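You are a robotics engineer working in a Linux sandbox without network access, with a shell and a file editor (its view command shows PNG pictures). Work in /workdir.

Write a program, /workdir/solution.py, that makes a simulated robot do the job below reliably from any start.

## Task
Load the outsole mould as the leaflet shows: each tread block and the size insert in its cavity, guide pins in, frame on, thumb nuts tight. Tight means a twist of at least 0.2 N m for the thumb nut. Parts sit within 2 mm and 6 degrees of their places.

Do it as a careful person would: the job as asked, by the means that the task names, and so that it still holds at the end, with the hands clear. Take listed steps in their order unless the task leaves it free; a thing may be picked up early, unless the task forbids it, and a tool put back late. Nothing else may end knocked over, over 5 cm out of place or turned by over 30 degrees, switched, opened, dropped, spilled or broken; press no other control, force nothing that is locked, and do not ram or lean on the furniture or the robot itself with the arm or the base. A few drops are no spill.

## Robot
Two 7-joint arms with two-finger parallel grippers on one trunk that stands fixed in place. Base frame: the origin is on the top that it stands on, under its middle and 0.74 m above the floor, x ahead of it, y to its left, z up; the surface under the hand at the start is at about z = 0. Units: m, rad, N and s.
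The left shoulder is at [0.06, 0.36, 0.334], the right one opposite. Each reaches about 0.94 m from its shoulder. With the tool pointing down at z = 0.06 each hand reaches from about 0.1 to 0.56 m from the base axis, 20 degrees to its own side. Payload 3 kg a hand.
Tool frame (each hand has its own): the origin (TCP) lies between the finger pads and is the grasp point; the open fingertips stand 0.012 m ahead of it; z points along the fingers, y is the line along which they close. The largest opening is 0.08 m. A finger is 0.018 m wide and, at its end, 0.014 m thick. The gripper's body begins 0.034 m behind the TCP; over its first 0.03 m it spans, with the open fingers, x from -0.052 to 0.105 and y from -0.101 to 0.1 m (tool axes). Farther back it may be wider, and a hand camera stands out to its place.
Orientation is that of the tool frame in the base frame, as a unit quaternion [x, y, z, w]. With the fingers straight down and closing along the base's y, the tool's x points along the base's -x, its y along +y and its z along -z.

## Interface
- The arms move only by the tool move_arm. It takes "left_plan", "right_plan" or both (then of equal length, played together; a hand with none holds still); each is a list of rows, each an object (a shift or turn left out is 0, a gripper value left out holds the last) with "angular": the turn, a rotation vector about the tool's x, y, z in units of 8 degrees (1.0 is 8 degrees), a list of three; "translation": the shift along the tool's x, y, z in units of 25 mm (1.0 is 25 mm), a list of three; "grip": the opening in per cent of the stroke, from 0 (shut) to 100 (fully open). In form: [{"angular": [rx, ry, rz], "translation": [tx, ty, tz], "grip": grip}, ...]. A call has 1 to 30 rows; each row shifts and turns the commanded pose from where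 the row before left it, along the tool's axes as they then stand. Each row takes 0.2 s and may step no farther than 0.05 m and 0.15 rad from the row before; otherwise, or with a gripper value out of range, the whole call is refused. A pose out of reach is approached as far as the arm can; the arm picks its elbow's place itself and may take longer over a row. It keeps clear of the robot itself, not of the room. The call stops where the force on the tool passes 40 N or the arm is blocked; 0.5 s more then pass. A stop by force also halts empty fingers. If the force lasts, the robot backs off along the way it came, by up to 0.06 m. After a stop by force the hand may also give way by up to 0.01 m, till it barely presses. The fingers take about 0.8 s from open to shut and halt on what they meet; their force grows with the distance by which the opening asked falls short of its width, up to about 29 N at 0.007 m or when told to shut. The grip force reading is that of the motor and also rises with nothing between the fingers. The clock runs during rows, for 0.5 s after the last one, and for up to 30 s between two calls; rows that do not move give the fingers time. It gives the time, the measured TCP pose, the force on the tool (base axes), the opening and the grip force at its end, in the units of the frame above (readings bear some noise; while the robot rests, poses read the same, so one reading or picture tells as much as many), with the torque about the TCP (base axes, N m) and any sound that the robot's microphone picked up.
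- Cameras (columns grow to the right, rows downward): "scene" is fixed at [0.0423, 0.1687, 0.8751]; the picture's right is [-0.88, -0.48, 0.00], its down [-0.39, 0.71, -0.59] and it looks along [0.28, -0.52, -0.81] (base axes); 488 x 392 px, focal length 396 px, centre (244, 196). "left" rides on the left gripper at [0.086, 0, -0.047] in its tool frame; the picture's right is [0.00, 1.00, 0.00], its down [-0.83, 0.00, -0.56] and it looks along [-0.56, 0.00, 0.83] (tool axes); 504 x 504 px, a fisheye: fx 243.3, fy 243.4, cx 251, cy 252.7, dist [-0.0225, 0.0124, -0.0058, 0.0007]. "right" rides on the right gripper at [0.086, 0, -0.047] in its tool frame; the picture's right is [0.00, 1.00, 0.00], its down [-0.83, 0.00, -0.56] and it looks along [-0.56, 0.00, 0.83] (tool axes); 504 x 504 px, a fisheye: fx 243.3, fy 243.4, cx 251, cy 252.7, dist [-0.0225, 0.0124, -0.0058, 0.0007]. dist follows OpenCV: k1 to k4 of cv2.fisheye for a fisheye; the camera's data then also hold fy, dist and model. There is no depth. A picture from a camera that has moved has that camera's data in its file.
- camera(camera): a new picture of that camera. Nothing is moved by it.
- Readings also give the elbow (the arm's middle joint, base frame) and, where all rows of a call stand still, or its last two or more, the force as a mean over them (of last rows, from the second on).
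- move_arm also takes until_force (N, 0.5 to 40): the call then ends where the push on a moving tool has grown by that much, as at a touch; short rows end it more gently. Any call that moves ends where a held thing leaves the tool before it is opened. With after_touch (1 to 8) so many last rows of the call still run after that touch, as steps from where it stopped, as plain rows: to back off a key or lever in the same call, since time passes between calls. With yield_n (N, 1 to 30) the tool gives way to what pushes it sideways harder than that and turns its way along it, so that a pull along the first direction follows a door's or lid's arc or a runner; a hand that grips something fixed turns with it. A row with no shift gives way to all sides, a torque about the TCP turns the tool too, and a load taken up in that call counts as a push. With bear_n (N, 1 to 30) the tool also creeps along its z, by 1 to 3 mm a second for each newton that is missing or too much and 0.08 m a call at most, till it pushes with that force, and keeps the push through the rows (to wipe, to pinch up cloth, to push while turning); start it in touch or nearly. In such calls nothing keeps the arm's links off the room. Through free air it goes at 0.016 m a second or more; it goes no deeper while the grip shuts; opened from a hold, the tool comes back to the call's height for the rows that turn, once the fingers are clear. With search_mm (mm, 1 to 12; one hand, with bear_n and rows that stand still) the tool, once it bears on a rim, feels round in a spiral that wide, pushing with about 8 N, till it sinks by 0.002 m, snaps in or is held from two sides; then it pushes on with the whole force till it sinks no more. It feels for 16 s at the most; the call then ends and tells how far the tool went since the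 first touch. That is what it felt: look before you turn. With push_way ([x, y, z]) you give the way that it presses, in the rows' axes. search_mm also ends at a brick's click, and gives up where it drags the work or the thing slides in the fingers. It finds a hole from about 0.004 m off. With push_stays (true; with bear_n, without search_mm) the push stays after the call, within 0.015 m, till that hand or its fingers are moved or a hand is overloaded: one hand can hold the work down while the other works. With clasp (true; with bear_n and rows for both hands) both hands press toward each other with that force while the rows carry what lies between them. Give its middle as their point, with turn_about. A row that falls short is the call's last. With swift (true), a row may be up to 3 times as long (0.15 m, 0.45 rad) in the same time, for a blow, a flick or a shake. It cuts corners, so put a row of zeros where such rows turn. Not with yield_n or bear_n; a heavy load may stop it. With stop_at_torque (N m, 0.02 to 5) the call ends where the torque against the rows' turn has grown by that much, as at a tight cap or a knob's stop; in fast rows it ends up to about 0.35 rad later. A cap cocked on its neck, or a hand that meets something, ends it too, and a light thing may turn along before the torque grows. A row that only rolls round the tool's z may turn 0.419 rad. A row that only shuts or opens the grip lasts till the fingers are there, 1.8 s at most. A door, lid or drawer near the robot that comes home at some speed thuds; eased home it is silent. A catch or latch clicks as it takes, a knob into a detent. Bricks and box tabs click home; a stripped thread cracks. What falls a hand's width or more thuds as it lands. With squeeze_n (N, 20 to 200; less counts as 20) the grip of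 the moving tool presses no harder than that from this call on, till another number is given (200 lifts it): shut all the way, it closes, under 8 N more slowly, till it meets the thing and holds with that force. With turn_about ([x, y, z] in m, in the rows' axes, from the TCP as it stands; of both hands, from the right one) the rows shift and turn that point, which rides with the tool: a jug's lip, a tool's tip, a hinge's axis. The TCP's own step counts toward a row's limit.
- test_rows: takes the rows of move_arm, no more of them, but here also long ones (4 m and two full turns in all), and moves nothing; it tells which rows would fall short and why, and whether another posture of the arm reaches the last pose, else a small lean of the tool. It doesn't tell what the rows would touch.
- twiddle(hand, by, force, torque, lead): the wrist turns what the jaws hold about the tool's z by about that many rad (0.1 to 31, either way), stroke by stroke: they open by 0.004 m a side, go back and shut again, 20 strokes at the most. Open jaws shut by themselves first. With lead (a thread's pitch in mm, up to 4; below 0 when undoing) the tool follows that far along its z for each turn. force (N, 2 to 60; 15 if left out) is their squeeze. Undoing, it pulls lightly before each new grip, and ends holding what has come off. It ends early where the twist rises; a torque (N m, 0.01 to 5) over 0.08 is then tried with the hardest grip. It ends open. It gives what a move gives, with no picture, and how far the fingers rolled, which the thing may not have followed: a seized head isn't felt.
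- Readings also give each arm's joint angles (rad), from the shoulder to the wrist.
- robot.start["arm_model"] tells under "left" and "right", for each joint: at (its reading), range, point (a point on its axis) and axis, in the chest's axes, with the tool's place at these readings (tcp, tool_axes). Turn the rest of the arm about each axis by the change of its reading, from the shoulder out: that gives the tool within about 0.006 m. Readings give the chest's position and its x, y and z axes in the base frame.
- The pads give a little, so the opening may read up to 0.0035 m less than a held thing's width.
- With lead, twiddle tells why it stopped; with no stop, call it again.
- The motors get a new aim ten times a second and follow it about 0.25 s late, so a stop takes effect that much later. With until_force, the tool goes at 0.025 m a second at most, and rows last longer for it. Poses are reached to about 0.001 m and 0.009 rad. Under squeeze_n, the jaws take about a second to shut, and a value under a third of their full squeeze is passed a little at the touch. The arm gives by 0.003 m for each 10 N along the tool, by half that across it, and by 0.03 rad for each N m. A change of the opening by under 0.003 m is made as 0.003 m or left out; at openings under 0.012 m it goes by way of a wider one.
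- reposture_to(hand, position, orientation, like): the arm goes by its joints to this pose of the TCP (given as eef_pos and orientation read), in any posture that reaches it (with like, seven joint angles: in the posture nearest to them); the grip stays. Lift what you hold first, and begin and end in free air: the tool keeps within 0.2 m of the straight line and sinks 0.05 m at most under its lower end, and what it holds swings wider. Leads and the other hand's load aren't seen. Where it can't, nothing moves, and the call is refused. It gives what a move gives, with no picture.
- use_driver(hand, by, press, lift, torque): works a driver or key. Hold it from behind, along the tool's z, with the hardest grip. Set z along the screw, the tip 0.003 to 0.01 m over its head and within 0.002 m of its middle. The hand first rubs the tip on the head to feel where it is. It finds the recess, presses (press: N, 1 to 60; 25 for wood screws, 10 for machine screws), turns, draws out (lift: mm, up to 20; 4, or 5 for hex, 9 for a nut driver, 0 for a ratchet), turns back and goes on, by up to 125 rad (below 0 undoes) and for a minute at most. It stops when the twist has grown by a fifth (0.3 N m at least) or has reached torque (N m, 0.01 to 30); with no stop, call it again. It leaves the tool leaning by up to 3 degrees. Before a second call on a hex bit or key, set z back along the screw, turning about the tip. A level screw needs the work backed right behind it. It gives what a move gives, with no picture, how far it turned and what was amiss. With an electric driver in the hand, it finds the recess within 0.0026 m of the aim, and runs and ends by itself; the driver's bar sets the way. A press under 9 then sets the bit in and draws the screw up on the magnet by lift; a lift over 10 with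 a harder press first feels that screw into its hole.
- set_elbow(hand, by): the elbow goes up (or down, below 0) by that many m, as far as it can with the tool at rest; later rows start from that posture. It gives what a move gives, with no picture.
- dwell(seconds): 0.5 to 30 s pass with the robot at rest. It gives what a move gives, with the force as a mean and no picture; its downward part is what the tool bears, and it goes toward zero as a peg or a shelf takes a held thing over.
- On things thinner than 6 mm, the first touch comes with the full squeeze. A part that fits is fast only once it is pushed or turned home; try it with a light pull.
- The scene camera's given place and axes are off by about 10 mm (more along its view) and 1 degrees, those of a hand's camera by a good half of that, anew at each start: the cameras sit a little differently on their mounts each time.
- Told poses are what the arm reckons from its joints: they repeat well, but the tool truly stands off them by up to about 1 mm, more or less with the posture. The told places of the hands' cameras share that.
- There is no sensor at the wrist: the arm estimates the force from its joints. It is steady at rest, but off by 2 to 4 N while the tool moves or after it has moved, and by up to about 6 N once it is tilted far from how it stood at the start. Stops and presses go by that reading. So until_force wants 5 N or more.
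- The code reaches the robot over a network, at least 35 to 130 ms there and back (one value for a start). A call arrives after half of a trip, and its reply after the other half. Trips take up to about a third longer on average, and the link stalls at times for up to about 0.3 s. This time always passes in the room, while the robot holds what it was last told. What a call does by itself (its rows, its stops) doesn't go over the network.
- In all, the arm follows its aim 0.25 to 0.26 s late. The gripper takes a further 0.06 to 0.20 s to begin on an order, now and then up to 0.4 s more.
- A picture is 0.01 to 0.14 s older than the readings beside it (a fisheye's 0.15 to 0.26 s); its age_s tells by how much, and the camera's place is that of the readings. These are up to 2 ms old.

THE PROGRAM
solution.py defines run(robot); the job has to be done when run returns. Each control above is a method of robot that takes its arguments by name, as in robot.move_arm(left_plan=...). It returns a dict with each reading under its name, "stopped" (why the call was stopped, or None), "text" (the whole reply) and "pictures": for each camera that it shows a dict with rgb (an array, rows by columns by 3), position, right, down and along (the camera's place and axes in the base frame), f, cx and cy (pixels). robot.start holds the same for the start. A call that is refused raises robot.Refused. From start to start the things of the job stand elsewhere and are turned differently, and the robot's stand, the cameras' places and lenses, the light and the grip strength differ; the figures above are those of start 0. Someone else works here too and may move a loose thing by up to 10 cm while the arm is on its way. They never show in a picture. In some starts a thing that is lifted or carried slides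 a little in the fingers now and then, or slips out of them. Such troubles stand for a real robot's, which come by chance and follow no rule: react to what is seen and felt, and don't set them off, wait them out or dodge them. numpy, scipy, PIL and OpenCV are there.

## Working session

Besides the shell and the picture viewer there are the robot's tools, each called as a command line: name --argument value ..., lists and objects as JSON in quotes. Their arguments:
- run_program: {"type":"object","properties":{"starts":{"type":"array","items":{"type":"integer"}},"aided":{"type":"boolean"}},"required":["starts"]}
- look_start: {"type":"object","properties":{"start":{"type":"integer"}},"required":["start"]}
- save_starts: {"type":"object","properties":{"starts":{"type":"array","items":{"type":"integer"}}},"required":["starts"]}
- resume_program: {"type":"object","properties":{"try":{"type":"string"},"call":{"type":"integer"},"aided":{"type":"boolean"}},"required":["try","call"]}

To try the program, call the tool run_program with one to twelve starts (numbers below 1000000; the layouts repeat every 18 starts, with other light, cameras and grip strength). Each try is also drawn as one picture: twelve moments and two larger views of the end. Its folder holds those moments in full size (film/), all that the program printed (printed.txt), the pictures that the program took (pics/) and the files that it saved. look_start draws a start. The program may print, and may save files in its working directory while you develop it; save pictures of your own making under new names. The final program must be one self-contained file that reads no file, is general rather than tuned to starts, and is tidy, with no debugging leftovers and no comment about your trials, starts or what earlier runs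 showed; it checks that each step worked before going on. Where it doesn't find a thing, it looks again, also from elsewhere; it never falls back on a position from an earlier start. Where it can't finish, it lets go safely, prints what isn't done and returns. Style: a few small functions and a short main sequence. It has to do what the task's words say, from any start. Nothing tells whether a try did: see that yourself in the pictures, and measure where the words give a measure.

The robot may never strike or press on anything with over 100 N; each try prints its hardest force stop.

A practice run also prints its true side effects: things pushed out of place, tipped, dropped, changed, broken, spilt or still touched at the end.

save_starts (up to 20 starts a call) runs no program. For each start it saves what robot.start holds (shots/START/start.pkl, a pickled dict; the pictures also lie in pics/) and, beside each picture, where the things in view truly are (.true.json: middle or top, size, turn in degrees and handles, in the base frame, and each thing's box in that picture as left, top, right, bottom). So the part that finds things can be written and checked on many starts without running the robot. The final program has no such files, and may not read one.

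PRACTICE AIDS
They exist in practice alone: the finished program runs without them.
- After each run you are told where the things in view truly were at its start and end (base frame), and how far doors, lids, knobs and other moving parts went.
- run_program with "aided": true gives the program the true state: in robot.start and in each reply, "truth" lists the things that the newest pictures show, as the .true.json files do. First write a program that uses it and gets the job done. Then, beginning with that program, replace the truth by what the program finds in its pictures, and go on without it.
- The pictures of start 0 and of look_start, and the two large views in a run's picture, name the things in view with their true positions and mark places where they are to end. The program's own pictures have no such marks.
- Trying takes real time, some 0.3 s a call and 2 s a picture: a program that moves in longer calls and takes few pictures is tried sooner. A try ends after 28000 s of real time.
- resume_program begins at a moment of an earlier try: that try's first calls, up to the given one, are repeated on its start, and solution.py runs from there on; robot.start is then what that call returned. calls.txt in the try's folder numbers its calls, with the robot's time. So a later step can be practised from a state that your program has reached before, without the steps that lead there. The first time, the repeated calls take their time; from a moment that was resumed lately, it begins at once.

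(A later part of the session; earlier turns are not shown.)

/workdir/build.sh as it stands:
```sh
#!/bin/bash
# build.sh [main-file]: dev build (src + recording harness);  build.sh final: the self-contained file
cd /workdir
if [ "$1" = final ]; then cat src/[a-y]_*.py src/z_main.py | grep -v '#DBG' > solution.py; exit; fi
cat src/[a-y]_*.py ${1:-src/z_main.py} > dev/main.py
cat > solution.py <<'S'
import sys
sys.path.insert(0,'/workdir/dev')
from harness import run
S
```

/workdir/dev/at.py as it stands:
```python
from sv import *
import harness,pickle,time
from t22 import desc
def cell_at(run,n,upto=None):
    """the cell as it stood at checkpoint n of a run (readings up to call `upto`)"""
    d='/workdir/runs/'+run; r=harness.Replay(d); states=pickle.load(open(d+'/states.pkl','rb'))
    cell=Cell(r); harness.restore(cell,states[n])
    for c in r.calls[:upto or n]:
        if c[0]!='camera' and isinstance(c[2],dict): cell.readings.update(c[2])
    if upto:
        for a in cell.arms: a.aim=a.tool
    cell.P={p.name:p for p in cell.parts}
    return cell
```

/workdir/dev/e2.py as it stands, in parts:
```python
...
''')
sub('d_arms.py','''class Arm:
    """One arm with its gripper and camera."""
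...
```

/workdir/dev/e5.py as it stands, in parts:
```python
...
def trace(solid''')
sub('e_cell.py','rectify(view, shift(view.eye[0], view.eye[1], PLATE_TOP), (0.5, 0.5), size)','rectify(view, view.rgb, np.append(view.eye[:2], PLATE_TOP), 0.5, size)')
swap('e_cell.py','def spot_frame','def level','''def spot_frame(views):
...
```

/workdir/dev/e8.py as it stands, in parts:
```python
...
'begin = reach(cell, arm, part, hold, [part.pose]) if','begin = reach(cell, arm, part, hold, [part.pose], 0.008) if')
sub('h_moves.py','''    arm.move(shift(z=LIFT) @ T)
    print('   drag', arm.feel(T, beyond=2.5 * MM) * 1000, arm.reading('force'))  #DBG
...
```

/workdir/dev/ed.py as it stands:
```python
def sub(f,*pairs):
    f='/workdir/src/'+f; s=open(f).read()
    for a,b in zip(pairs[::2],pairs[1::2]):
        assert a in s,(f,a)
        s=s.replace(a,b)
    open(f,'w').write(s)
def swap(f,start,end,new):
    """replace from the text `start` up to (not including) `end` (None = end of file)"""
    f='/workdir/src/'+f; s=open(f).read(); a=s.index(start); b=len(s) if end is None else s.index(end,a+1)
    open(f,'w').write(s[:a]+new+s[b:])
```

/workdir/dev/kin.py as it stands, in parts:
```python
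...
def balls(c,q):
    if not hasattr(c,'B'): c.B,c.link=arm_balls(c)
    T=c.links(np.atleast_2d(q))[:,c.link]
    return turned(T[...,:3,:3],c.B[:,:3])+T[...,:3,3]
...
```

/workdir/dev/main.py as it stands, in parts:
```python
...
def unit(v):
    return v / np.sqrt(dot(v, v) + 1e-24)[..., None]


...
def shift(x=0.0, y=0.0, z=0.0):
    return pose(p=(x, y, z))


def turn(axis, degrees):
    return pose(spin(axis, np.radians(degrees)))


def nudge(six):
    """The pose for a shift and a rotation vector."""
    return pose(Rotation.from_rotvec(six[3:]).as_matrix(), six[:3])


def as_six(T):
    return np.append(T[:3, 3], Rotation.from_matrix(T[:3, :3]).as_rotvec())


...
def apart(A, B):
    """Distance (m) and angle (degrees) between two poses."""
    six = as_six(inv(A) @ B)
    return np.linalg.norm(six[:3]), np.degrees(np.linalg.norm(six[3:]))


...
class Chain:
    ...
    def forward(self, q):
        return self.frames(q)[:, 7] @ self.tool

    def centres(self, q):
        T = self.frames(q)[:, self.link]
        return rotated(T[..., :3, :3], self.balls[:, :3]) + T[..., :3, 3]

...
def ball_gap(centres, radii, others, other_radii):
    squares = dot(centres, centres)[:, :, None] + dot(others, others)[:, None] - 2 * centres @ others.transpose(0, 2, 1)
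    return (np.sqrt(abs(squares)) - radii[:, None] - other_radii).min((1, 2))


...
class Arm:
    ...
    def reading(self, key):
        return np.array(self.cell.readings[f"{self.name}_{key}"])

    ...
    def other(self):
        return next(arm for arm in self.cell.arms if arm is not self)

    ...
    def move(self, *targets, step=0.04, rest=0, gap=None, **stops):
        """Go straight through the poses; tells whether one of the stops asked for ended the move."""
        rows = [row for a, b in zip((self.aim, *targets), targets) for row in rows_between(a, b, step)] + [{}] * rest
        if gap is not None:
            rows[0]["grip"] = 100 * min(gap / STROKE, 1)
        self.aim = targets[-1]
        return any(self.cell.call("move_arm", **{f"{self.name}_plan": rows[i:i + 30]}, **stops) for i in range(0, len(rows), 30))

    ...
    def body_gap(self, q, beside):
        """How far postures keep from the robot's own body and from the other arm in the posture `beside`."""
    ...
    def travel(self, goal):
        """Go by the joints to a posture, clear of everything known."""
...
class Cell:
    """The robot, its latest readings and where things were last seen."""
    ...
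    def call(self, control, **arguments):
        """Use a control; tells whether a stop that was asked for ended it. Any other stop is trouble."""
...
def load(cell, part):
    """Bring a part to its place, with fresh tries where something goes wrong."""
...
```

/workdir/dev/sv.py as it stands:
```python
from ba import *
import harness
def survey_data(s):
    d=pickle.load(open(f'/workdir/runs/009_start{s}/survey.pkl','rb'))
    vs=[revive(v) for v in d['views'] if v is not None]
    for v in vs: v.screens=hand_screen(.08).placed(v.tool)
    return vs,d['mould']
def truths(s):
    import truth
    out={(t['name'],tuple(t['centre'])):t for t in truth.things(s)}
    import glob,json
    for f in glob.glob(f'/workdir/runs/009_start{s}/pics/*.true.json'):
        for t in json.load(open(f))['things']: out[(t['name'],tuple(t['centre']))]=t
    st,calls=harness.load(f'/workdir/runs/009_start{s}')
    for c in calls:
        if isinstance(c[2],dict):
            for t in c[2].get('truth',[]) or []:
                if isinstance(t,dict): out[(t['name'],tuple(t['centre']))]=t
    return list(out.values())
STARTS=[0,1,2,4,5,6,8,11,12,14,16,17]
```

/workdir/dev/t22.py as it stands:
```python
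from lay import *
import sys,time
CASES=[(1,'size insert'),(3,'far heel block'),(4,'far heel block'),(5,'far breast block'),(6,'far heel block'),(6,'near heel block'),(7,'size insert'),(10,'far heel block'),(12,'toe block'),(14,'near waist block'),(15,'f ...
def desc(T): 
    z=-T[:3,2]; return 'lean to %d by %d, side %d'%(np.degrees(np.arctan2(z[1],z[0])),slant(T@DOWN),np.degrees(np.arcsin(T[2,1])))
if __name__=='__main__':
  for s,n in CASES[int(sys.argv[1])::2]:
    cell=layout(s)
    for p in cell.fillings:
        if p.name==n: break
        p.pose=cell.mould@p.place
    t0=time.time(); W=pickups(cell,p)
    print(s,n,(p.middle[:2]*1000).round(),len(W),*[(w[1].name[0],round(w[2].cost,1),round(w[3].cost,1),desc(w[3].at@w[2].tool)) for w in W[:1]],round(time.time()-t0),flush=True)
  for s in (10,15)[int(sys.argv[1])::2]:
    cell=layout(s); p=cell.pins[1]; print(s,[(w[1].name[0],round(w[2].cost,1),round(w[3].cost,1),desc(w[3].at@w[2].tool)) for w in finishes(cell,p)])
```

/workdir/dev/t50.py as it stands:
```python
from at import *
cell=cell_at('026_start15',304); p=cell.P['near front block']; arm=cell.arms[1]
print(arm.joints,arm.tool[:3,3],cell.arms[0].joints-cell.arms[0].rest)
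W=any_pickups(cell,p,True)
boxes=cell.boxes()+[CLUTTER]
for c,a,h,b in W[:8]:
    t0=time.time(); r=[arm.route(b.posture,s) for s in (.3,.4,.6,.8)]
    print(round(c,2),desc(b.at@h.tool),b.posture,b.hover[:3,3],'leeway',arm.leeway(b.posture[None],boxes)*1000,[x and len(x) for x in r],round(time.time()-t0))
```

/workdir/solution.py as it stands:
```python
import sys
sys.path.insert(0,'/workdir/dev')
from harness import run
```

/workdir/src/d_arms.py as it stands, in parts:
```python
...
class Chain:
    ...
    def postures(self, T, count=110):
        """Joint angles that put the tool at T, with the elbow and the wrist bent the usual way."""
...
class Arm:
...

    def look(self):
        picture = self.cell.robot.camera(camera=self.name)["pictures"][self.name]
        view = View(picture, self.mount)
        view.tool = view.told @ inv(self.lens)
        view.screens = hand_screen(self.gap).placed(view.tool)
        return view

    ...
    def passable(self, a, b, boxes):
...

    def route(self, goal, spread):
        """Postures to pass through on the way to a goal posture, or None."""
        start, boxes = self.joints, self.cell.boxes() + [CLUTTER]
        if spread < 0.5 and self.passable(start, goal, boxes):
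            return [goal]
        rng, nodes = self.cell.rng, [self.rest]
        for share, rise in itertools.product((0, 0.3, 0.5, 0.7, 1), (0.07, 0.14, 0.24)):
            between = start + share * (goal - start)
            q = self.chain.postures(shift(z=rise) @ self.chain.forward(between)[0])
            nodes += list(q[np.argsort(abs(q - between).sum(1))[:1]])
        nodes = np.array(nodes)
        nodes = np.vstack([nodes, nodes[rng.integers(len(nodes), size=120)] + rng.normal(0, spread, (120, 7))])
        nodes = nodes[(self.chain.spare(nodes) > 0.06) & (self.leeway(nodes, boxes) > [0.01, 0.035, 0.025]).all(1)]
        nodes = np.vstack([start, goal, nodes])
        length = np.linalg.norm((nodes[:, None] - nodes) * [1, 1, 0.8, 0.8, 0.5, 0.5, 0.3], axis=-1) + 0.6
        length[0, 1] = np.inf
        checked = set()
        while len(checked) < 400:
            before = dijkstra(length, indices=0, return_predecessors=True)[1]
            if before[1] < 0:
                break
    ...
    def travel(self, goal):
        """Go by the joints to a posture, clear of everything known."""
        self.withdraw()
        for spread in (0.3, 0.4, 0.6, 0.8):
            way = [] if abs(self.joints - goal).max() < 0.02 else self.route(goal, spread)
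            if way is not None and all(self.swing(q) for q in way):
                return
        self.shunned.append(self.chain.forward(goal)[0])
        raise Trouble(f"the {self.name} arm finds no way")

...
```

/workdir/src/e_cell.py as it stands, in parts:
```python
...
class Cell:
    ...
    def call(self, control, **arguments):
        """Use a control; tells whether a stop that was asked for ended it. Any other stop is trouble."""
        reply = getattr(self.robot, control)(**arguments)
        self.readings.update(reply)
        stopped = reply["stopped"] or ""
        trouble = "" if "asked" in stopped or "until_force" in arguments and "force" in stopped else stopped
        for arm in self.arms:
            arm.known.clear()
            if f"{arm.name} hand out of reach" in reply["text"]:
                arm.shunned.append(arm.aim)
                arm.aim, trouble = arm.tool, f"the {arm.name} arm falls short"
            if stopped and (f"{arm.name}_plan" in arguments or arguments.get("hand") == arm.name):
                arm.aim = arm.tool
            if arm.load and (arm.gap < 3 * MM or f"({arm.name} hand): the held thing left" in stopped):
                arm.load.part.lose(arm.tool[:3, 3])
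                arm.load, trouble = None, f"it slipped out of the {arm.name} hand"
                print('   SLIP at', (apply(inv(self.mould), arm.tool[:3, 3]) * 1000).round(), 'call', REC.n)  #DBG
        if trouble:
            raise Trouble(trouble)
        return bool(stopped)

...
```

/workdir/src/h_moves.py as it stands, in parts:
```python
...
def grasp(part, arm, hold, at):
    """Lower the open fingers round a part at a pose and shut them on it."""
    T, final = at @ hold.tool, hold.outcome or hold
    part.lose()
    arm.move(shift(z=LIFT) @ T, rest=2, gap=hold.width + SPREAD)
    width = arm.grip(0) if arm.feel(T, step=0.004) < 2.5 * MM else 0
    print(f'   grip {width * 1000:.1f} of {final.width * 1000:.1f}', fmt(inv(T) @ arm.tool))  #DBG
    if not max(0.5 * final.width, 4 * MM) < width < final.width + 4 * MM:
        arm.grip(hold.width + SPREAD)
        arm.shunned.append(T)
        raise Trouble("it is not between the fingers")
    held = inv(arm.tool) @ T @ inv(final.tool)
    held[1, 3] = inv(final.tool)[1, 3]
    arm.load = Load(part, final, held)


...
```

```bash
cd /workdir/dev && cat > t55.py <<'E'
from at import *
rows,F,names,ref=pickle.load(open('rep2.pkl','rb')); N={n:k for k,n in enumerate(names)}
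seen=set()
for r,f,x in zip(rows,F,ref):
    if r[0][:3]>='020' and max(abs(r[3][2]),abs(r[4][2]))>1.35 and r[2]=='right' and abs(r[3][2]-r[4][2])>0.3:
        key=(r[3].round(1).tobytes(),r[4].round(1).tobytes())
        if key in seen: continue
        seen.add(key)
        print('REF' if x else 'ok ',r[0][4:],r[1],r[3].round(1),r[4].round(1),' '.join('%s %.0f'%(n,f[N[n]]) for n in ('stray','ang','g07','g17','g16','g26','g27')))
E
OMP_NUM_THREADS=1 python t55.py 2>&1 | cut -c1-200 | sort | head -70
```

```text
REF start11 404 [-0.4 -0.  -0.5  2.4 -0.6  1.8  0.1] [ 1.6  0.8 -1.6  2.8  0.8  1.1 -0.8] stray 89 ang 22 g07 131 g17 81 g16 98 g26 170 g27 145
REF start11 407 [ 0.1 -0.1 -0.7  2.5 -0.3  1.8 -0.1] [ 1.6  0.8 -1.6  2.8  0.8  1.1 -0.8] stray 77 ang 18 g07 126 g17 73 g16 98 g26 170 g27 134
REF start11 409 [ 0.5 -0.2 -1.   2.6 -0.1  1.8 -0.1] [ 1.6  0.8 -1.6  2.8  0.8  1.1 -0.8] stray 70 ang 15 g07 124 g17 58 g16 98 g26 170 g27 120
REF start11 410 [ 0.5 -0.2 -1.   2.6 -0.1  1.8 -0.1] [ 0.2  0.9 -1.6  2.9  1.2  1.4 -0.2] stray 81 ang 20 g07 77 g17 52 g16 70 g26 141 g27 107
REF start11 458 [ 0.3  0.1 -0.9  2.6 -0.1  1.4 -0.1] [ 1.   0.9 -1.6  2.9  1.2  1.6 -0.2] stray 67 ang 16 g07 78 g17 57 g16 74 g26 144 g27 120
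REF start11 461 [ 0.2 -0.2 -0.8  2.6 -0.2  1.6  0. ] [ 1.   0.9 -1.6  2.9  1.2  1.6 -0.2] stray 89 ang 24 g07 69 g17 56 g16 74 g26 144 g27 111
REF start11 463 [ 0.4 -0.3 -1.1  2.7 -0.   1.8  0.3] [ 1.   0.9 -1.6  2.9  1.2  1.6 -0.2] stray 70 ang 21 g07 61 g17 47 g16 74 g26 144 g27 102
REF start11 495 [-0.4 -0.1 -0.5  2.8 -0.1  1.3 -0.4] [ 1.5  0.9 -1.5  2.6  0.8  1.6 -0.7] stray 59 ang 22 g07 107 g17 55 g16 138 g26 166 g27 107
REF start11 496 [-0.4 -0.1 -0.5  2.8 -0.1  1.3 -0.4] [ 1.5  0.7 -1.7  2.6  0.9  1.5 -0.7] stray 55 ang 17 g07 119 g17 58 g16 138 g26 166 g27 107
REF start12 167 [ 1.   0.6 -1.6  2.9  1.2  0.6 -0.2] [ 2.  -0.1 -1.1  2.5 -0.5  0.8  1.2] stray 106 ang 18 g07 162 g17 151 g16 83 g26 154 g27 217
REF start12 268 [-0.2  0.  -0.9  2.8  0.2  1.3  0. ] [ 1.9  0.9 -1.5  2.8  0.8  1.4 -0.7] stray 33 ang 13 g07 90 g17 45 g16 95 g26 166 g27 113
REF start12 269 [-0.2  0.  -0.9  2.8  0.2  1.3  0. ] [ 0.6  0.6 -1.7  2.8  0.7  1.4 -0.9] stray 36 ang 10 g07 114 g17 55 g16 118 g26 183 g27 117
REF start12 271 [ 0.3 -0.2 -0.9  2.5  0.2  1.1  0.3] [ 1.9  0.9 -1.5  2.8  0.8  1.4 -0.7] stray 87 ang 15 g07 108 g17 54 g16 95 g26 166 g27 119
REF start12 272 [ 0.3 -0.2 -0.9  2.5  0.2  1.1  0.3] [ 1.8  0.7 -1.8  2.8  0.6  1.5 -0.4] stray 69 ang 13 g07 163 g17 47 g16 124 g26 195 g27 112
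REF start12 273 [ 0.3 -0.2 -0.9  2.5  0.2  1.1  0.3] [ 1.3  0.6 -1.7  2.8  0.5  1.3 -0.7] stray 66 ang 8 g07 155 g17 83 g16 120 g26 192 g27 138
REF start15 135 [ 0.9 -0.2 -0.3  2.5 -0.2  0.2  0.2] [ 2.5  0.5 -1.9  2.9  0.8  0.7  0.9] stray 152 ang 22 g07 139 g17 114 g16 72 g26 138 g27 166
ok  start11 174 [-0.7 -0.6  0.   2.6  0.   1.2 -0. ] [ 1.2  0.4 -1.6  2.8  0.1  0.9 -0.9] stray 111 ang 18 g07 152 g17 136 g16 109 g26 180 g27 194
ok  start11 175 [ 1.2  0.4 -1.6  2.8  0.1  0.9 -0.9] [ 0.9  0.8 -1.2  2.8  0.1  0.4 -1.2] stray 9 ang 3 g07 151 g17 141 g16 101 g26 166 g27 208
ok  start11 183 [ 1.1  0.5 -1.4  2.6 -0.5  0.6 -1.7] [ 0.6  0.1 -0.8  2.4 -0.3  0.7 -0.2] stray 38 ang 4 g07 258 g17 207 g16 163 g26 233 g27 275
ok  start11 219 [ 1.7  0.4 -1.6  2.5  0.9  0.6 -0.4] [ 2.   0.3 -1.   2.8  0.8  0.3  0.2] stray 34 ang 2 g07 207 g17 201 g16 125 g26 182 g27 263
ok  start11 374 [-0.7 -0.6  0.   2.6  0.   1.2 -0. ] [ 0.6  0.1 -1.4  2.8 -0.4  0.9 -0.3] stray 59 ang 8 g07 135 g17 121 g16 102 g26 171 g27 184
ok  start11 379 [-0.9 -0.3 -0.2  2.8 -0.1  1.   0. ] [ 0.7  0.1 -1.4  2.8 -0.4  0.9 -0.3] stray 35 ang 5 g07 134 g17 110 g16 99 g26 170 g27 158
ok  start11 395 [ 1.7  0.6 -1.6  2.9  0.5  1.1 -0.6] [-0.2  0.2 -0.6  2.5  0.1  1.5 -0.1] stray 42 ang 8 g07 110 g17 59 g16 82 g26 153 g27 122
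ok  start11 413 [ 0.8  0.5 -1.3  2.6  0.2  1.9 -0.1] [ 0.2  0.9 -1.6  2.9  1.2  1.4 -0.2] stray 45 ang 11 g07 98 g17 69 g16 70 g26 141 g27 128
ok  start11 418 [ 0.2  0.8 -1.6  2.9  1.2  1.4 -0.2] [-1.6 -0.8 -0.5  2.5  0.6  1.8  0.4] stray 146 ang 36 g07 72 g17 76 g16 70 g26 140 g27 153
ok  start11 444 [-0.9  0.2  0.1  2.5 -0.   0.4 -2.8] [ 1.4  0.3 -1.9  2.6  0.5  0.8 -2.3] stray 46 ang 8 g07 277 g17 207 g16 175 g26 244 g27 270
ok  start11 445 [ 1.4  0.3 -1.9  2.6  0.6  0.8 -2.3] [ 1.   0.7 -1.5  2.8  1.3  0.8 -1.6] stray 17 ang 2 g07 194 g17 172 g16 107 g26 179 g27 237
ok  start11 451 [ 1.   0.5 -1.5  2.7  0.5  1.1 -1. ] [ 0.   0.3 -0.5  2.5 -0.2  1.  -0.4] stray 27 ang 7 g07 214 g17 159 g16 157 g26 228 g27 220
ok  start11 476 [-0.1  0.1 -0.9  2.6 -0.1  1.5 -0.2] [ 1.   0.5 -1.6  2.9  1.1  1.2 -0. ] stray 38 ang 6 g07 92 g17 88 g16 83 g26 155 g27 142
ok  start11 486 [ 1.   0.4 -1.6  2.9  1.   1.1 -0. ] [-0.   0.  -0.8  2.7  0.1  1.3  0.4] stray 34 ang 8 g07 88 g17 91 g16 83 g26 154 g27 148
ok  start11 497 [-0.4 -0.1 -0.5  2.8 -0.1  1.3 -0.4] [-0.2  0.2 -1.7  2.7 -0.7  1.2  0.1] stray 59 ang 4 g07 122 g17 61 g16 133 g26 166 g27 107
ok  start11 538 [ 0.7  0.4 -1.3  2.2  0.4  1.8 -0.1] [ 1.3  1.1 -1.6  2.9  1.   1.4 -0.9] stray 58 ang 9 g07 107 g17 60 g16 79 g26 150 g27 121
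ok  start11 548 [ 1.3  1.  -1.6  2.9  1.   1.3 -0.9] [-0.1 -0.1 -0.7  2.3  0.2  1.7  0.2] stray 123 ang 22 g07 104 g17 60 g16 76 g26 147 g27 121
ok  start11 94 [ 0.3  0.2 -0.9  2.8  0.7  0.3  0.1] [ 1.5 -0.1 -1.5  2.7  0.6  0.8  0.5] stray 50 ang 6 g07 194 g17 177 g16 133 g26 192 g27 240
ok  start11 95 [ 1.5 -0.1 -1.5  2.7  0.6  0.8  0.5] [ 2.   0.3 -1.   2.8  0.9  0.3  0.2] stray 26 ang 2 g07 194 g17 176 g16 127 g26 184 g27 239
ok  start12 161 [-0.1 -0.7 -1.   2.5  0.4  1.3  0.3] [ 1.   0.6 -1.6  2.9  1.3  0.7 -0.2] stray 147 ang 22 g07 162 g17 151 g16 84 g26 155 g27 217
ok  start12 169 [ 2.2  0.5 -1.8  2.2  1.4  0.4  0.6] [ 2.2  0.2 -0.9  2.9  0.7  0.2  0.6] stray 79 ang 9 g07 174 g17 172 g16 101 g26 154 g27 235
ok  start12 289 [ 0.1 -0.  -0.9  2.6  0.4  1.   0.2] [ 1.6  1.2 -1.7  2.7  0.2  1.5 -0.6] stray 107 ang 11 g07 168 g17 81 g16 157 g26 228 g27 144
ok  start12 295 [ 1.7  0.7 -1.5  2.7  0.3  1.2 -0.8] [ 0.3 -0.1 -0.9  2.6  0.2  1.6 -1.7] stray 50 ang 17 g07 172 g17 113 g16 145 g26 216 g27 158
ok  start12 39 [ 0.4 -0.2 -0.4  2.7  0.3  1.8 -0.2] [ 2.4  0.5 -1.4  2.4  0.7  1.3  1.6] stray 57 ang 25 g07 156 g17 93 g16 193 g26 216 g27 102
ok  start12 41 [ 1.6  0.9 -1.7  2.8  0.6  1.   0.9] [ 2.   0.8 -1.4  3.   1.2  0.9  2. ] stray 24 ang 2 g07 114 g17 117 g16 53 g26 121 g27 176
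ok  start12 47 [ 1.6  0.4 -1.6  3.   0.9  0.8 -3.6] [ 2.   0.6 -1.9  2.9  0.7  1.  -3.5] stray 3 ang 0 g07 121 g17 125 g16 52 g26 121 g27 188
ok  start12 48 [ 2.   0.6 -1.9  2.9  0.7  1.  -3.5] [ 1.3 -0.3 -0.8  2.4  0.2  0.7 -3.5] stray 106 ang 15 g07 158 g17 134 g16 71 g26 136 g27 188
ok  start15 137 [ 1.2 -0.2 -0.8  2.1 -0.4  0.6  1.2] [ 2.7  0.3 -1.5  3.   1.1  0.4  1.6] stray 142 ang 19 g07 154 g17 139 g16 62 g26 132 g27 203
ok  start15 143 [-0.1  0.  -0.4  2.8  0.   0.3 -0.8] [ 2.4  0.2 -1.7  2.6  0.4  0.5  0.7] stray 73 ang 5 g07 221 g17 214 g16 153 g26 181 g27 267
ok  start15 147 [ 2.6  0.4 -1.5  2.9  1.1  0.4  1.6] [ 1.3 -0.1 -0.9  2.5  0.1  0.7  1.2] stray 66 ang 9 g07 154 g17 139 g16 63 g26 133 g27 203
ok  start15 154 [ 2.7  0.4 -1.5  2.9  1.2  0.4  1.6] [ 1.4 -0.5 -0.5  2.3 -0.7  0.7  1. ] stray 163 ang 32 g07 154 g17 139 g16 64 g26 134 g27 203
ok  start15 305 [-0.6 -0.6  0.   2.6  0.   1.2 -0. ] [ 0.2 -0.5 -1.6  2.5 -0.9  2.1  1.1] stray 33 ang 14 g07 233 g17 92 g16 214 g26 250 g27 164
ok  start15 321 [ 1.7  0.8 -1.9  2.9  1.2  1.8 -1.4] [ 0.3 -0.3 -0.7  2.7  0.6  1.5 -0.1] stray 83 ang 24 g07 105 g17 51 g16 92 g26 158 g27 115
ok  start15 49 [ 0.2 -1.  -0.5  2.5 -0.5  2.  -0.3] [ 1.7  0.7 -1.9  2.7  0.7  1.5 -0.2] stray 120 ang 42 g07 170 g17 63 g16 152 g26 219 g27 131
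ok  start15 50 [ 1.7  0.7 -1.9  2.7  0.7  1.5 -0.2] [ 1.6  1.1 -1.5  3.   1.4  1.  -2. ] stray 34 ang 9 g07 113 g17 85 g16 61 g26 131 g27 150
ok  start15 52 [ 1.6  1.1 -1.5  3.   1.3  1.  -2. ] [ 1.6  0.9 -1.9  2.9  0.8  1.7 -1.4] stray 18 ang 4 g07 113 g17 48 g16 61 g26 131 g27 95
ok  start15 53 [ 1.6  0.9 -1.9  2.9  0.8  1.6 -1.4] [-0.  -0.5 -0.4  2.4  0.3  1.7 -0.2] stray 132 ang 32 g07 115 g17 39 g16 85 g26 152 g27 95
ok  start3 63 [ 1.4  0.4 -0.1  2.2  0.1  0.5 -0.6] [ 2.6  0.2 -1.4  2.7  0.5  0.4  0.7] stray 17 ang 5 g07 232 g17 198 g16 127 g26 198 g27 263
ok  start3 73 [ 2.5  0.1 -1.4  2.8  0.4  0.4  0.8] [-0.5 -0.1  0.4  2.6 -0.2  1.  -2.1] stray 81 ang 7 g07 215 g17 198 g16 123 g26 193 g27 248
ok  start4 105 [ 1.5  1.4 -1.4  2.9  1.2  1.6  0.3] [ 1.8  0.9 -1.7  2.5  0.6  1.6  0.2] stray 23 ang 3 g07 108 g17 92 g16 88 g26 158 g27 146
ok  start4 106 [ 1.8  0.9 -1.7  2.5  0.6  1.6  0.2] [ 0.6 -0.3 -0.6  2.8 -0.5  1.2 -0.2] stray 94 ang 24 g07 145 g17 80 g16 136 g26 172 g27 136
ok  start4 112 [-0.3 -0.5 -0.7  2.2  0.   1.7  1.3] [ 1.4  0.6 -1.6  2.7  0.3  1.6  0.1] stray 117 ang 14 g07 151 g17 54 g16 131 g26 203 g27 118
ok  start4 113 [ 1.4  0.6 -1.6  2.7  0.3  1.6  0.1] [ 1.6  1.2 -1.9  2.4  0.2  1.5 -0.5] stray 39 ang 4 g07 151 g17 54 g16 131 g26 203 g27 118
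ok  start4 114 [ 1.6  1.2 -1.9  2.4  0.2  1.5 -0.5] [ 1.4  1.3 -1.4  3.   1.2  1.5  0.1] stray 45 ang 7 g07 75 g17 65 g16 57 g26 125 g27 133
ok  start4 121 [ 1.6  0.6 -1.7  2.5  0.3  1.8  0.7] [ 0.3 -0.3 -0.4  2.8 -0.4  1.1 -0.2] stray 72 ang 15 g07 154 g17 81 g16 149 g26 168 g27 131
ok  start4 124 [ 0.5  0.  -0.4  2.5 -0.   2.1  0.1] [ 1.4  1.  -1.6  2.6  0.6  1.7 -0.2] stray 71 ang 20 g07 123 g17 78 g16 158 g26 230 g27 133
ok  start4 132 [ 1.6  1.3 -1.5  2.4  0.1  1.7  0.5] [ 0.9 -0.2 -0.9  2.6 -0.4  1.2 -0. ] stray 89 ang 21 g07 202 g17 121 g16 179 g26 230 g27 181
ok  start4 136 [ 0.6 -0.4 -1.1  2.4 -0.2  1.7 -0.4] [ 1.7  1.2 -1.7  2.8  1.1  1.5 -0. ] stray 104 ang 29 g07 150 g17 87 g16 102 g26 172 g27 150
ok  start4 137 [ 1.7  1.2 -1.7  2.8  1.1  1.5 -0. ] [ 1.6  1.5 -1.2  3.   1.3  1.5  0.5] stray 16 ang 2 g07 65 g17 55 g16 56 g26 120 g27 124
ok  start4 145 [ 2.   0.5 -1.4  2.6  0.4  1.9  0.2] [ 0.6 -0.3 -0.6  2.8 -0.5  1.2 -0.2] stray 39 ang 13 g07 131 g17 52 g16 136 g26 171 g27 107
ok  start4 151 [-0.9 -0.6 -1.   2.6 -0.3  2.   0.4] [ 2.1  0.8 -1.8  2.6  1.2  1.8 -0. ] stray 130 ang 27 g07 151 g17 51 g16 167 g26 231 g27 106
ok  start4 152 [ 2.1  0.8 -1.8  2.6  1.2  1.7 -0. ] [ 1.4  1.3 -1.3  3.   1.1  1.4  0.2] stray 63 ang 3 g07 76 g17 73 g16 63 g26 130 g27 132
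ok  start4 159 [ 1.5  1.2 -1.7  2.9  0.8  1.5  0.4] [ 1.5  0.7 -1.4  2.3 -0.   1.6 -0.4] stray 22 ang 2 g07 159 g17 67 g16 93 g26 164 g27 110
ok  start4 160 [ 1.5  0.6 -1.4  2.3 -0.   1.6 -0.4] [ 0.3 -0.3 -0.4  2.8 -0.4  1.1 -0.2] stray 62 ang 14 g07 160 g17 116 g16 150 g26 168 g27 152
```

```bash
cd /workdir/dev && python - <<'E'
from at import *
rows,F,names,ref=pickle.load(open('rep2.pkl','rb'))
C=[(r[3].round(4).tolist(),r[4].round(4).tolist()) for r in rows if r[0]=='026_start12' and r[1] in (269,273,167,268)]
open('m_ref.py','w').write('''
CASES=%r
def run(robot):
    cell=Cell(robot); left,arm=cell.arms
    for a in cell.arms: a.move(shift(-0.06, 0, max(0.36 - a.aim[2, 3], 0)) @ a.aim)
    left.travel(left.rest); arm.travel(arm.rest)
    def go(q):
        try:
            T=arm.chain.forward(q)[0]
            cell.call("reposture_to", hand=arm.name, position=T[:3, 3].tolist(), like=q.tolist(), orientation=Rotation.from_matrix(T[:3, :3]).as_quat().tolist())
            return True
        except robot.Refused: return False
    cell.mould=shift(.245,-.3)@turn(Z,-90)
    for a,b in CASES[1:]:
        a,b=np.array(a),np.array(b); arm.travel(a)
        for s in (1,.85,.7,.55,.4,.25):
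            ok=go(a+s*(b-a)); print('share',s,ok,arm.joints)
            if ok: break
        if s<1:
            ok=go(b); print(' then the goal',ok)
            if not ok:
                for s2 in np.arange(s+.1,1.01,.1): print('  step',round(s2,2),go(a+s2*(b-a)),arm.joints)
        print(' back',go(a))
        arm.aim=arm.tool
    arm.travel(arm.rest)
'''%C)
E
cd /workdir && ./build.sh dev/m_ref.py
```

```text
(no output)
```

run_program --starts '[12]' --aided true

```text
start 12: the program ran to its end; ended at 35 s after 14 calls; force stops 0; side effects: none; picture: runs/027_start12/film.png
truly, at the start (base frame, m): orange tread block middle [0.629, -0.624, 0.01], turned 51.0 degrees; black tread block middle [0.325, -0.609, 0.01], turned -145.0 degrees; grey tread block middle [0.093, -0.509, 0.01], turned -20.0 degrees; grey tread block middle [0.095, -0.595, 0.01], turned 171.0 degrees; black tread block middle [0.301, -0.112, 0.01], turned 66.0 degrees; black tread block middle [0.399, -0.056, 0.01], turned 80.0 degrees; orange tread block middle [0.273, 0.007, 0.01], turned -44.0 degrees; grey tread block middle [0.257, -0.603, 0.01], turned -85.0 degrees; black tread block middle [0.103, 0.042, 0.01], turned -111.0 degrees; black tread block middle [0.528, -0.038, 0.01], turned -84.0 degrees; orange tread block middle [0.185, -0.545, 0.01], turned -92.0 degrees; brass size insert middle [0.059, -0.158, 0.008], turned -25.0 degrees; blue mould frame middle [0.418, -0.3, 0.016], turned -90.0 degrees; guide pin middle [0.468, -0.008, 0.027], turned 90.0 degrees; guide pin middle [0.468, -0.592, 0.027], turned 90.0 degrees; thumb nut middle [0.419, -0.241, 0.009], turned -120.0 degrees
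truly, at the end (base frame, m): orange tread block middle [0.629, -0.624, 0.01], turned 51.0 degrees; black tread block middle [0.325, -0.609, 0.01], turned -145.0 degrees; grey tread block middle [0.093, -0.509, 0.01], turned -20.0 degrees; grey tread block middle [0.095, -0.595, 0.01], turned 171.0 degrees; black tread block middle [0.301, -0.112, 0.01], turned 66.0 degrees; black tread block middle [0.399, -0.056, 0.01], turned 80.0 degrees; orange tread block middle [0.273, 0.007, 0.01], turned -44.0 degrees; grey tread block middle [0.257, -0.603, 0.01], turned -85.0 degrees; black tread block middle [0.528, -0.038, 0.01], turned -84.0 degrees; orange tread block middle [0.185, -0.545, 0.01], turned -92.0 degrees; blue mould frame middle [0.418, -0.3, 0.016], turned -90.0 degrees; guide pin middle [0.468, -0.008, 0.027], turned 90.0 degrees; guide pin middle [0.468, -0.592, 0.027], turned 90.0 degrees; thumb nut middle [0.419, -0.241, 0.009], turned -120.0 degrees; thumb nut middle [0.222, -0.384, 0.027], turned 12.0 degrees; card tube middle [0.335, -0.733, 0.08], turned 90.0 degrees
share 1 True [ 1.27  0.61 -1.67  2.77  0.47  1.27 -0.7 ]
 back True
 real 23 s, in calls 23 s
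```

```bash
cd /workdir && cat $(ls -d runs/*_start12 | tail -1)/log.txt | cut -c1-150
```

```text
share 1 True [ 1.87  0.82 -1.55  2.85  0.81  1.34 -0.64]
 back True
share 1 True [ 0.59  0.58 -1.66  2.77  0.7   1.38 -0.91]
 back True
share 1 True [ 1.27  0.61 -1.67  2.77  0.47  1.27 -0.7 ]
 back True
```

```bash
cd /workdir/dev && cat > t56.py <<'E'
from at import *
import glob,os
out=[]
for d in sorted(glob.glob('/workdir/runs/02[06]_*')):
    st,calls=harness.load(d); states=pickle.load(open(d+'/states.pkl','rb'))
    cell=cell_at(os.path.basename(d),min(states)); cell.readings=dict(st)
    for i,(n,k,o) in enumerate(calls,1):
        if n=='reposture_to':
            arm=cell.arms[k['hand']=='right']; a,b=arm.joints,np.array(k['like']); q=np.linspace(a,b,40); ch=arm.chain
            held=arm.gap>.003 and arm.reading('grasp_force')>8
            T=ch.forward(q); up=T[:,2,:3]; ang=lambda u,v:np.degrees(np.arccos((u@v).clip(-1,1)))
            C=ch.centres(q); R=ch.balls[:,3]; near=ch.link<=1
            f=[ang(up,up[0]).max(),ang(up[-1],up[0]),np.minimum(ang(up,up[0]),ang(up,up[-1])).max(),arm.body_gap(q,arm.other.joints).min()*1e3]
            f+=[ball_gap((T[:,:3,3]+z*T[:,:3,2])[:,None],np.zeros(1),C[:,near],R[near]).min()*1e3 for z in (0,.1)]
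            out.append((isinstance(o,str),held,os.path.basename(d),i,np.array(f)))
        if n!='camera' and isinstance(o,dict): cell.readings.update(o)
for r in out:
    if r[0]: print('REF',r[1],r[2],r[3],r[4].round(0))
F=np.array([r[4] for r in out if r[1] and not r[0]]); print(len(F),np.percentile(F,[0,5,50,95,99,100],axis=0).round(0))
for r in sorted((r for r in out if r[1] and not r[0]),key=lambda r:-r[4][2])[:12]: print('ok',r[2],r[3],r[4].round(0))
E
OMP_NUM_THREADS=1 python t56.py 2>&1 | cut -c1-200
```

```text
REF False 020_start11 42 [ 17.  15.  10.   0. 564. 539.]
REF False 020_start11 43 [ 17.  15.  10.   0. 564. 539.]
REF False 020_start11 45 [ 10.  10.   6.   0. 564. 539.]
REF False 020_start11 47 [  9.   9.   6.   0. 564. 539.]
REF True 020_start15 135 [ 48.  45.  26.  36. 216. 186.]
REF True 026_start11 140 [ 32.  32.  20.  18. 431. 427.]
REF True 026_start11 142 [ 51.  51.  29.  10. 503. 474.]
REF True 026_start11 237 [ 23.   0.  23.   4. 476. 462.]
REF True 026_start11 238 [ 23.   0.  23.   4. 476. 462.]
REF True 026_start11 404 [ 43.  43.  30.  46. 129.  39.]
REF True 026_start11 405 [ 43.  43.  30.  46. 129.  39.]
REF True 026_start11 407 [ 39.  39.  21.  37. 117.  24.]
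REF True 026_start11 409 [ 40.  40.  20.  22. 102.  23.]
REF True 026_start11 410 [40. 40. 21. 16. 94. 19.]
REF True 026_start11 411 [40. 40. 21. 16. 94. 19.]
REF True 026_start11 458 [15. 15. 10. 21. 85.  2.]
REF True 026_start11 459 [15. 15. 10. 21. 85.  2.]
REF True 026_start11 461 [17. 15. 17. 21. 82. 14.]
REF True 026_start11 463 [30. 30. 16. 11. 82. 22.]
REF True 026_start11 495 [ 20.  20.  15.  19.  76. -15.]
REF True 026_start11 496 [20. 20. 10. 22. 89. -1.]
REF True 026_start12 64 [ 94.  94.  55.  11. 653. 701.]
REF True 026_start12 167 [ 14.  14.  14.  46. 242. 231.]
REF True 026_start12 268 [ 17.  17.   9.   9.  73. -15.]
REF True 026_start12 269 [29. 29. 16. 19. 99. 18.]
REF True 026_start12 271 [ 20.  13.   9.  18. 124.  47.]
REF True 026_start12 272 [ 24.  20.  10.  11. 139.  65.]
REF True 026_start12 273 [ 15.  12.   6.  47. 165.  85.]
REF True 026_start12 274 [ 15.  12.   6.  47. 165.  85.]
REF True 026_start12 275 [ 15.  12.   6.  47. 165.  85.]
REF True 026_start12 276 [ 15.  12.   6.  47. 165.  85.]
REF False 026_start12 492 [ 38.  38.  19.   0. 311. 272.]
259 [[  0.   0.   0.   1.  84.   5.]
 [  0.   0.   0.   4. 127.  53.]
 [ 11.  10.   7.  31. 349. 334.]
 [ 47.  47.  26.  87. 564. 562.]
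 [ 54.  54.  30. 106. 658. 661.]
 [ 80.  80.  53. 125. 729. 754.]]
ok 026_start12 65 [ 80.  80.  53.  34. 562. 607.]
ok 026_start11 141 [ 51.  51.  31.   4. 431. 427.]
ok 026_start11 63 [ 52.  52.  31.  70. 470. 487.]
ok 020_start11 92 [ 51.  51.  30.  78. 470. 490.]
ok 020_start8 294 [ 41.  41.  29.  56. 206. 133.]
ok 026_start11 143 [ 56.  56.  29.  46. 504. 479.]
ok 026_start15 314 [ 54.  54.  27.   8. 151. 113.]
ok 020_start3 84 [ 46.  46.  27.  51. 254. 258.]
ok 026_start11 183 [ 49.  49.  27.  72. 329. 336.]
ok 026_start12 168 [ 52.  52.  27.  46. 242. 235.]
ok 026_start15 313 [ 54.  54.  27.   7. 142.  85.]
ok 020_start15 63 [ 41.  36.  27.  44. 270. 202.]
```

```bash
cd /workdir/dev && python - <<'E'
s=open('t56.py').read()
a=s.index("            f=[ang(up"); b=s.index("            out.append")
s=s[:a]+'''            tl=np.degrees(np.arccos(-T[:,2,2].clip(-1,1))); six=as_six(inv(T[0])@T[-1]); tcp=T[:,:3,3]
            sl=np.array([(T[0]@nudge(six*k/39)) for k in range(40)])
            f=[max(apart(sl[k],T[k])[1] for k in range(40)),np.degrees(np.arccos(dot(sl[:,:3,2],T[:,:3,2]).clip(-1,1))).max(),tl[0],tl[-1],tl.max(),tl.min(),arm.body_gap(q,arm.other.joints).min()*1e3,np.linalg.norm(tcp-np.linspace(tcp[0],tcp[-1],40),axis=1).max()*1e3,np.linalg.norm(tcp[0]-tcp[-1])*1e3,abs(b-a).max()*100]
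'''+s[b:]
s=s.replace("if r[0]: print","if r[0] and r[1]: print").replace("key=lambda r:-r[4][2])[:12]","key=lambda r:-r[4][1])[:25]")
open('t57.py','w').write(s)
E
OMP_NUM_THREADS=1 python t57.py 2>&1 | cut -c1-200
```

```text
REF True 020_start15 135 [ 22.  22.  42.  10.  42.   2.  36. 152. 404. 160.]
REF True 026_start11 140 [ 10.  10.   0.  32.  32.   0.  18.  20. 211. 183.]
REF True 026_start11 142 [  4.   4.  51.   0.  51.   0.  10.  26. 145. 134.]
REF True 026_start11 237 [176.   7.  15.  15.  15.   8.   4.  12. 142. 429.]
REF True 026_start11 238 [176.   7.  15.  15.  15.   8.   4.  12. 142. 429.]
REF True 026_start11 404 [ 22.  20.  67.  28.  67.  28.  46.  89. 323. 202.]
REF True 026_start11 405 [ 22.  20.  67.  28.  67.  28.  46.  89. 323. 202.]
REF True 026_start11 407 [ 18.  17.  67.  28.  68.  28.  37.  77. 194. 153.]
REF True 026_start11 409 [ 15.  15.  68.  28.  69.  28.  22.  70. 147. 109.]
REF True 026_start11 410 [ 20.  20.  68.  28.  74.  28.  16.  81. 232. 135.]
REF True 026_start11 411 [ 20.  20.  68.  28.  74.  28.  16.  81. 232. 135.]
REF True 026_start11 458 [ 16.  15.  53.  38.  62.  38.  21.  67.  66. 124.]
REF True 026_start11 459 [ 16.  15.  53.  38.  62.  38.  21.  67.  66. 124.]
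REF True 026_start11 461 [ 24.  24.  53.  38.  70.  38.  21.  89. 118. 138.]
REF True 026_start11 463 [ 21.  20.  68.  38.  77.  38.  11.  70. 128. 120.]
REF True 026_start11 495 [ 22.  21.  56.  40.  68.  40.  19.  59. 217. 183.]
REF True 026_start11 496 [ 17.  15.  56.  38.  63.  38.  22.  55. 253. 184.]
REF True 026_start12 64 [  9.   9.  45.  50.  50.  44.  11.  20. 262. 286.]
REF True 026_start12 167 [ 18.  18.   0.  14.  15.   0.  46. 106. 595. 167.]
REF True 026_start12 268 [ 13.  12.  55.  38.  60.  38.   9.  33. 172. 206.]
REF True 026_start12 269 [10. 10. 55. 41. 58. 41. 19. 36. 56. 96.]
REF True 026_start12 271 [ 15.  15.  30.  38.  47.  30.  18.  87. 235. 156.]
REF True 026_start12 272 [ 13.  13.  30.  47.  51.  30.  11.  69. 203. 144.]
REF True 026_start12 273 [  8.   8.  30.  40.  43.  30.  47.  66. 161.  98.]
REF True 026_start12 274 [  8.   8.  30.  40.  43.  30.  47.  66. 161.  98.]
REF True 026_start12 275 [  8.   8.  30.  40.  43.  30.  47.  66. 161.  98.]
REF True 026_start12 276 [  8.   8.  30.  40.  43.  30.  47.  66. 161.  98.]
259 [[  0.   0.   0.   0.   0.   0.   1.   1.  25.  20.]
 [  0.   0.   0.   0.   0.   0.   4.   4.  62.  39.]
 [  3.   2.  12.  12.  20.   6.  31.  18. 200. 101.]
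 [ 18.  12.  53.  55.  59.  47.  87.  60. 372. 271.]
 [177.  17.  67.  67.  68.  60. 106. 123. 510. 450.]
 [180.  21.  80.  80.  81.  68. 125. 161. 716. 537.]]
ok 026_start5 410 [178.  21.  23.  15.  23.   3.  69.  59. 462. 169.]
ok 020_start15 137 [ 19.  18.  30.   0.  30.   0.  26. 142. 483. 151.]
ok 020_start8 193 [ 18.  17.  38.   0.  38.   0.  81.  41. 243. 251.]
ok 026_start11 498 [ 20.  17.  56.  15.  59.  15.  10.  55. 464. 202.]
ok 026_start11 141 [ 17.  16.   0.  51.  51.   0.   4.  30.  93. 205.]
ok 020_start11 92 [ 17.  16.  29.  25.  29.  25.  78.  43. 129. 125.]
ok 026_start12 65 [ 16.  15.  45.  35.  45.  32.  34.  61. 446. 310.]
ok 020_start8 294 [ 16.  15.  42.  22.  42.   5.  56.  85. 344. 169.]
ok 020_start15 81 [179.  15.  15.  13.  15.   2.   5.  22. 227. 303.]
ok 026_start11 63 [ 16.  15.  26.  28.  28.  23.  70.  43. 156. 137.]
ok 026_start5 206 [175.  14.  12.  12.  12.   2.  25.  19. 291. 314.]
ok 020_start15 63 [ 13.  13.  36.   0.  36.   0.  44.  40. 233. 242.]
ok 026_start6 281 [ 13.  12.  22.   2.  22.   2.  21.  60. 370. 221.]
ok 020_start15 134 [ 13.  12.   0.  42.  42.   0.  55. 110. 599. 171.]
ok 026_start5 194 [ 12.  12.  12.  23.  23.   1.   2.  46. 154. 124.]
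ok 026_start12 168 [ 13.  12.   0.  52.  52.   0.  46. 161. 716. 121.]
ok 026_start6 142 [ 12.  12.  25.   4.  25.   4.  67.  52. 222. 136.]
ok 026_start3 530 [ 12.  12.   1.   0.  12.   0.  22.  59. 347. 131.]
ok 020_start8 83 [ 13.  12.   0.   0.  12.   0.  14.  50. 319. 165.]
ok 020_start8 149 [ 11.  11.  14.  15.  15.   9.  38.  20. 133. 270.]
ok 026_start6 141 [ 11.  11.   4.  25.  25.   4.  73.  34. 260. 157.]
ok 020_start3 84 [ 11.  10.  46.   0.  46.   0.  51.  58. 203.  90.]
ok 026_start11 312 [ 10.  10.  22.  12.  22.   6.   2.  28.  83. 190.]
ok 026_start12 289 [ 11.  10.  32.  61.  61.  32.  45. 107. 141. 142.]
ok 020_start3 65 [ 11.  10.   0.   0.  10.   0.  13.  31. 252. 155.]
```

```bash
cd /workdir/dev && python - <<'E'
from ed import *
sub('d_arms.py','''        if spread < 0.5 and self.passable(start, goal, boxes):
            return [goal]
        rng, nodes = self.cell.rng, [self.rest]
        for share, rise in itertools.product((0, 0.3, 0.5, 0.7, 1), (0.07, 0.14, 0.24)):
            between = start + share * (goal - start)
            q = self.chain.postures(shift(z=rise) @ self.chain.forward(between)[0])
            nodes += list(q[np.argsort(abs(q - between).sum(1))[:1]])
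        nodes = np.array(nodes)
        nodes = np.vstack([nodes, nodes[rng.integers(len(nodes), size=120)] + rng.normal(0, spread, (120, 7))])
''','''        if not attempt and self.passable(start, goal, boxes):
            return [goal]
        rng, nodes = self.cell.rng, [self.rest]
        for share, rise, out in itertools.product((0, 0.3, 0.5, 0.7, 1), (0.07, 0.14, 0.24), (0, 0.1)):
            between = start + share * (goal - start)
            T = self.chain.forward(between)[0]
            q = self.chain.postures(shift(*rise * Z + out * unit(T[:3, 3] * [1, 1, 0] - self.chain.foot)) @ T)
            nodes += list(q[np.argsort(abs(q - between).sum(1))[:1]])
        nodes = np.array(nodes)
        scattered = nodes[rng.integers(len(nodes), size=120)] + rng.normal(0, 0.3 + 0.07 * attempt, (120, 7))
        nodes = np.vstack([nodes, scattered]) if attempt < 2 else scattered
''','def route(self, goal, spread):','def route(self, goal, attempt):',
'''"""Postures to pass through on the way to a goal posture, or None."""''','''"""Postures to pass through on the way to a goal posture, or None; later attempts stray farther."""''',
'''        for spread in (0.3, 0.4, 0.6, 0.8):
            way = [] if abs(self.joints - goal).max() < 0.02 else self.route(goal, spread)
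''','''        for attempt in range(8):
            way = [] if abs(self.joints - goal).max() < 0.02 else self.route(goal, attempt)
''','''        self.shunned.append(self.chain.forward(goal)[0])
''','''        self.shun(self.chain.forward(goal)[0])
''','''    def look(self):''','''    def shun(self, T):
        self.shunned.append(T)
        self.known.clear()

    def look(self):''')
sub('e_cell.py','arm.shunned.append(arm.aim)','arm.shun(arm.aim)')
sub('h_moves.py','arm.shunned.append(T)','arm.shun(T)')
s=open('t50.py').read().replace('for s in (.3,.4,.6,.8)','for s in range(8)'); open('t50.py','w').write(s)
E
cd .. && ./build.sh && cd dev && OMP_NUM_THREADS=1 python t50.py | cut -c1-30,110-
```

```text
[-0.65 -0.61  0.03  2.58  0.02
4.24 lean to -77 by 20, side 0 23.68 26.09]] [None, None, None, None, None, None, 3, None] 3
4.56 lean to -77 by 20, side 0 24.45 34.59]] [None, None, None, None, None, None, None, None] 3
4.81 lean to -69 by 20, side 0 19.42 34.59]] [None, None, 3, None, None, None, None, None] 3
4.85 lean to -77 by 28, side 0 11.68 23.54]] [4, None, None, None, None, None, 3, None] 5
4.87 lean to -85 by 20, side 0 17.15 34.59]] [None, None, None, None, None, None, None, None] 5
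4.94 lean to -77 by 28, side 0  4.07 23.56]] [2, 2, 3, None, 2, 2, None, 2] 4
4.97 lean to -85 by 28, side 0 11.9  23.52]] [None, None, None, None, None, 3, None, None] 6
4.99 lean to -77 by 28, side 0 16.31 23.54]] [None, None, None, None, None, None, 2, None] 6
```

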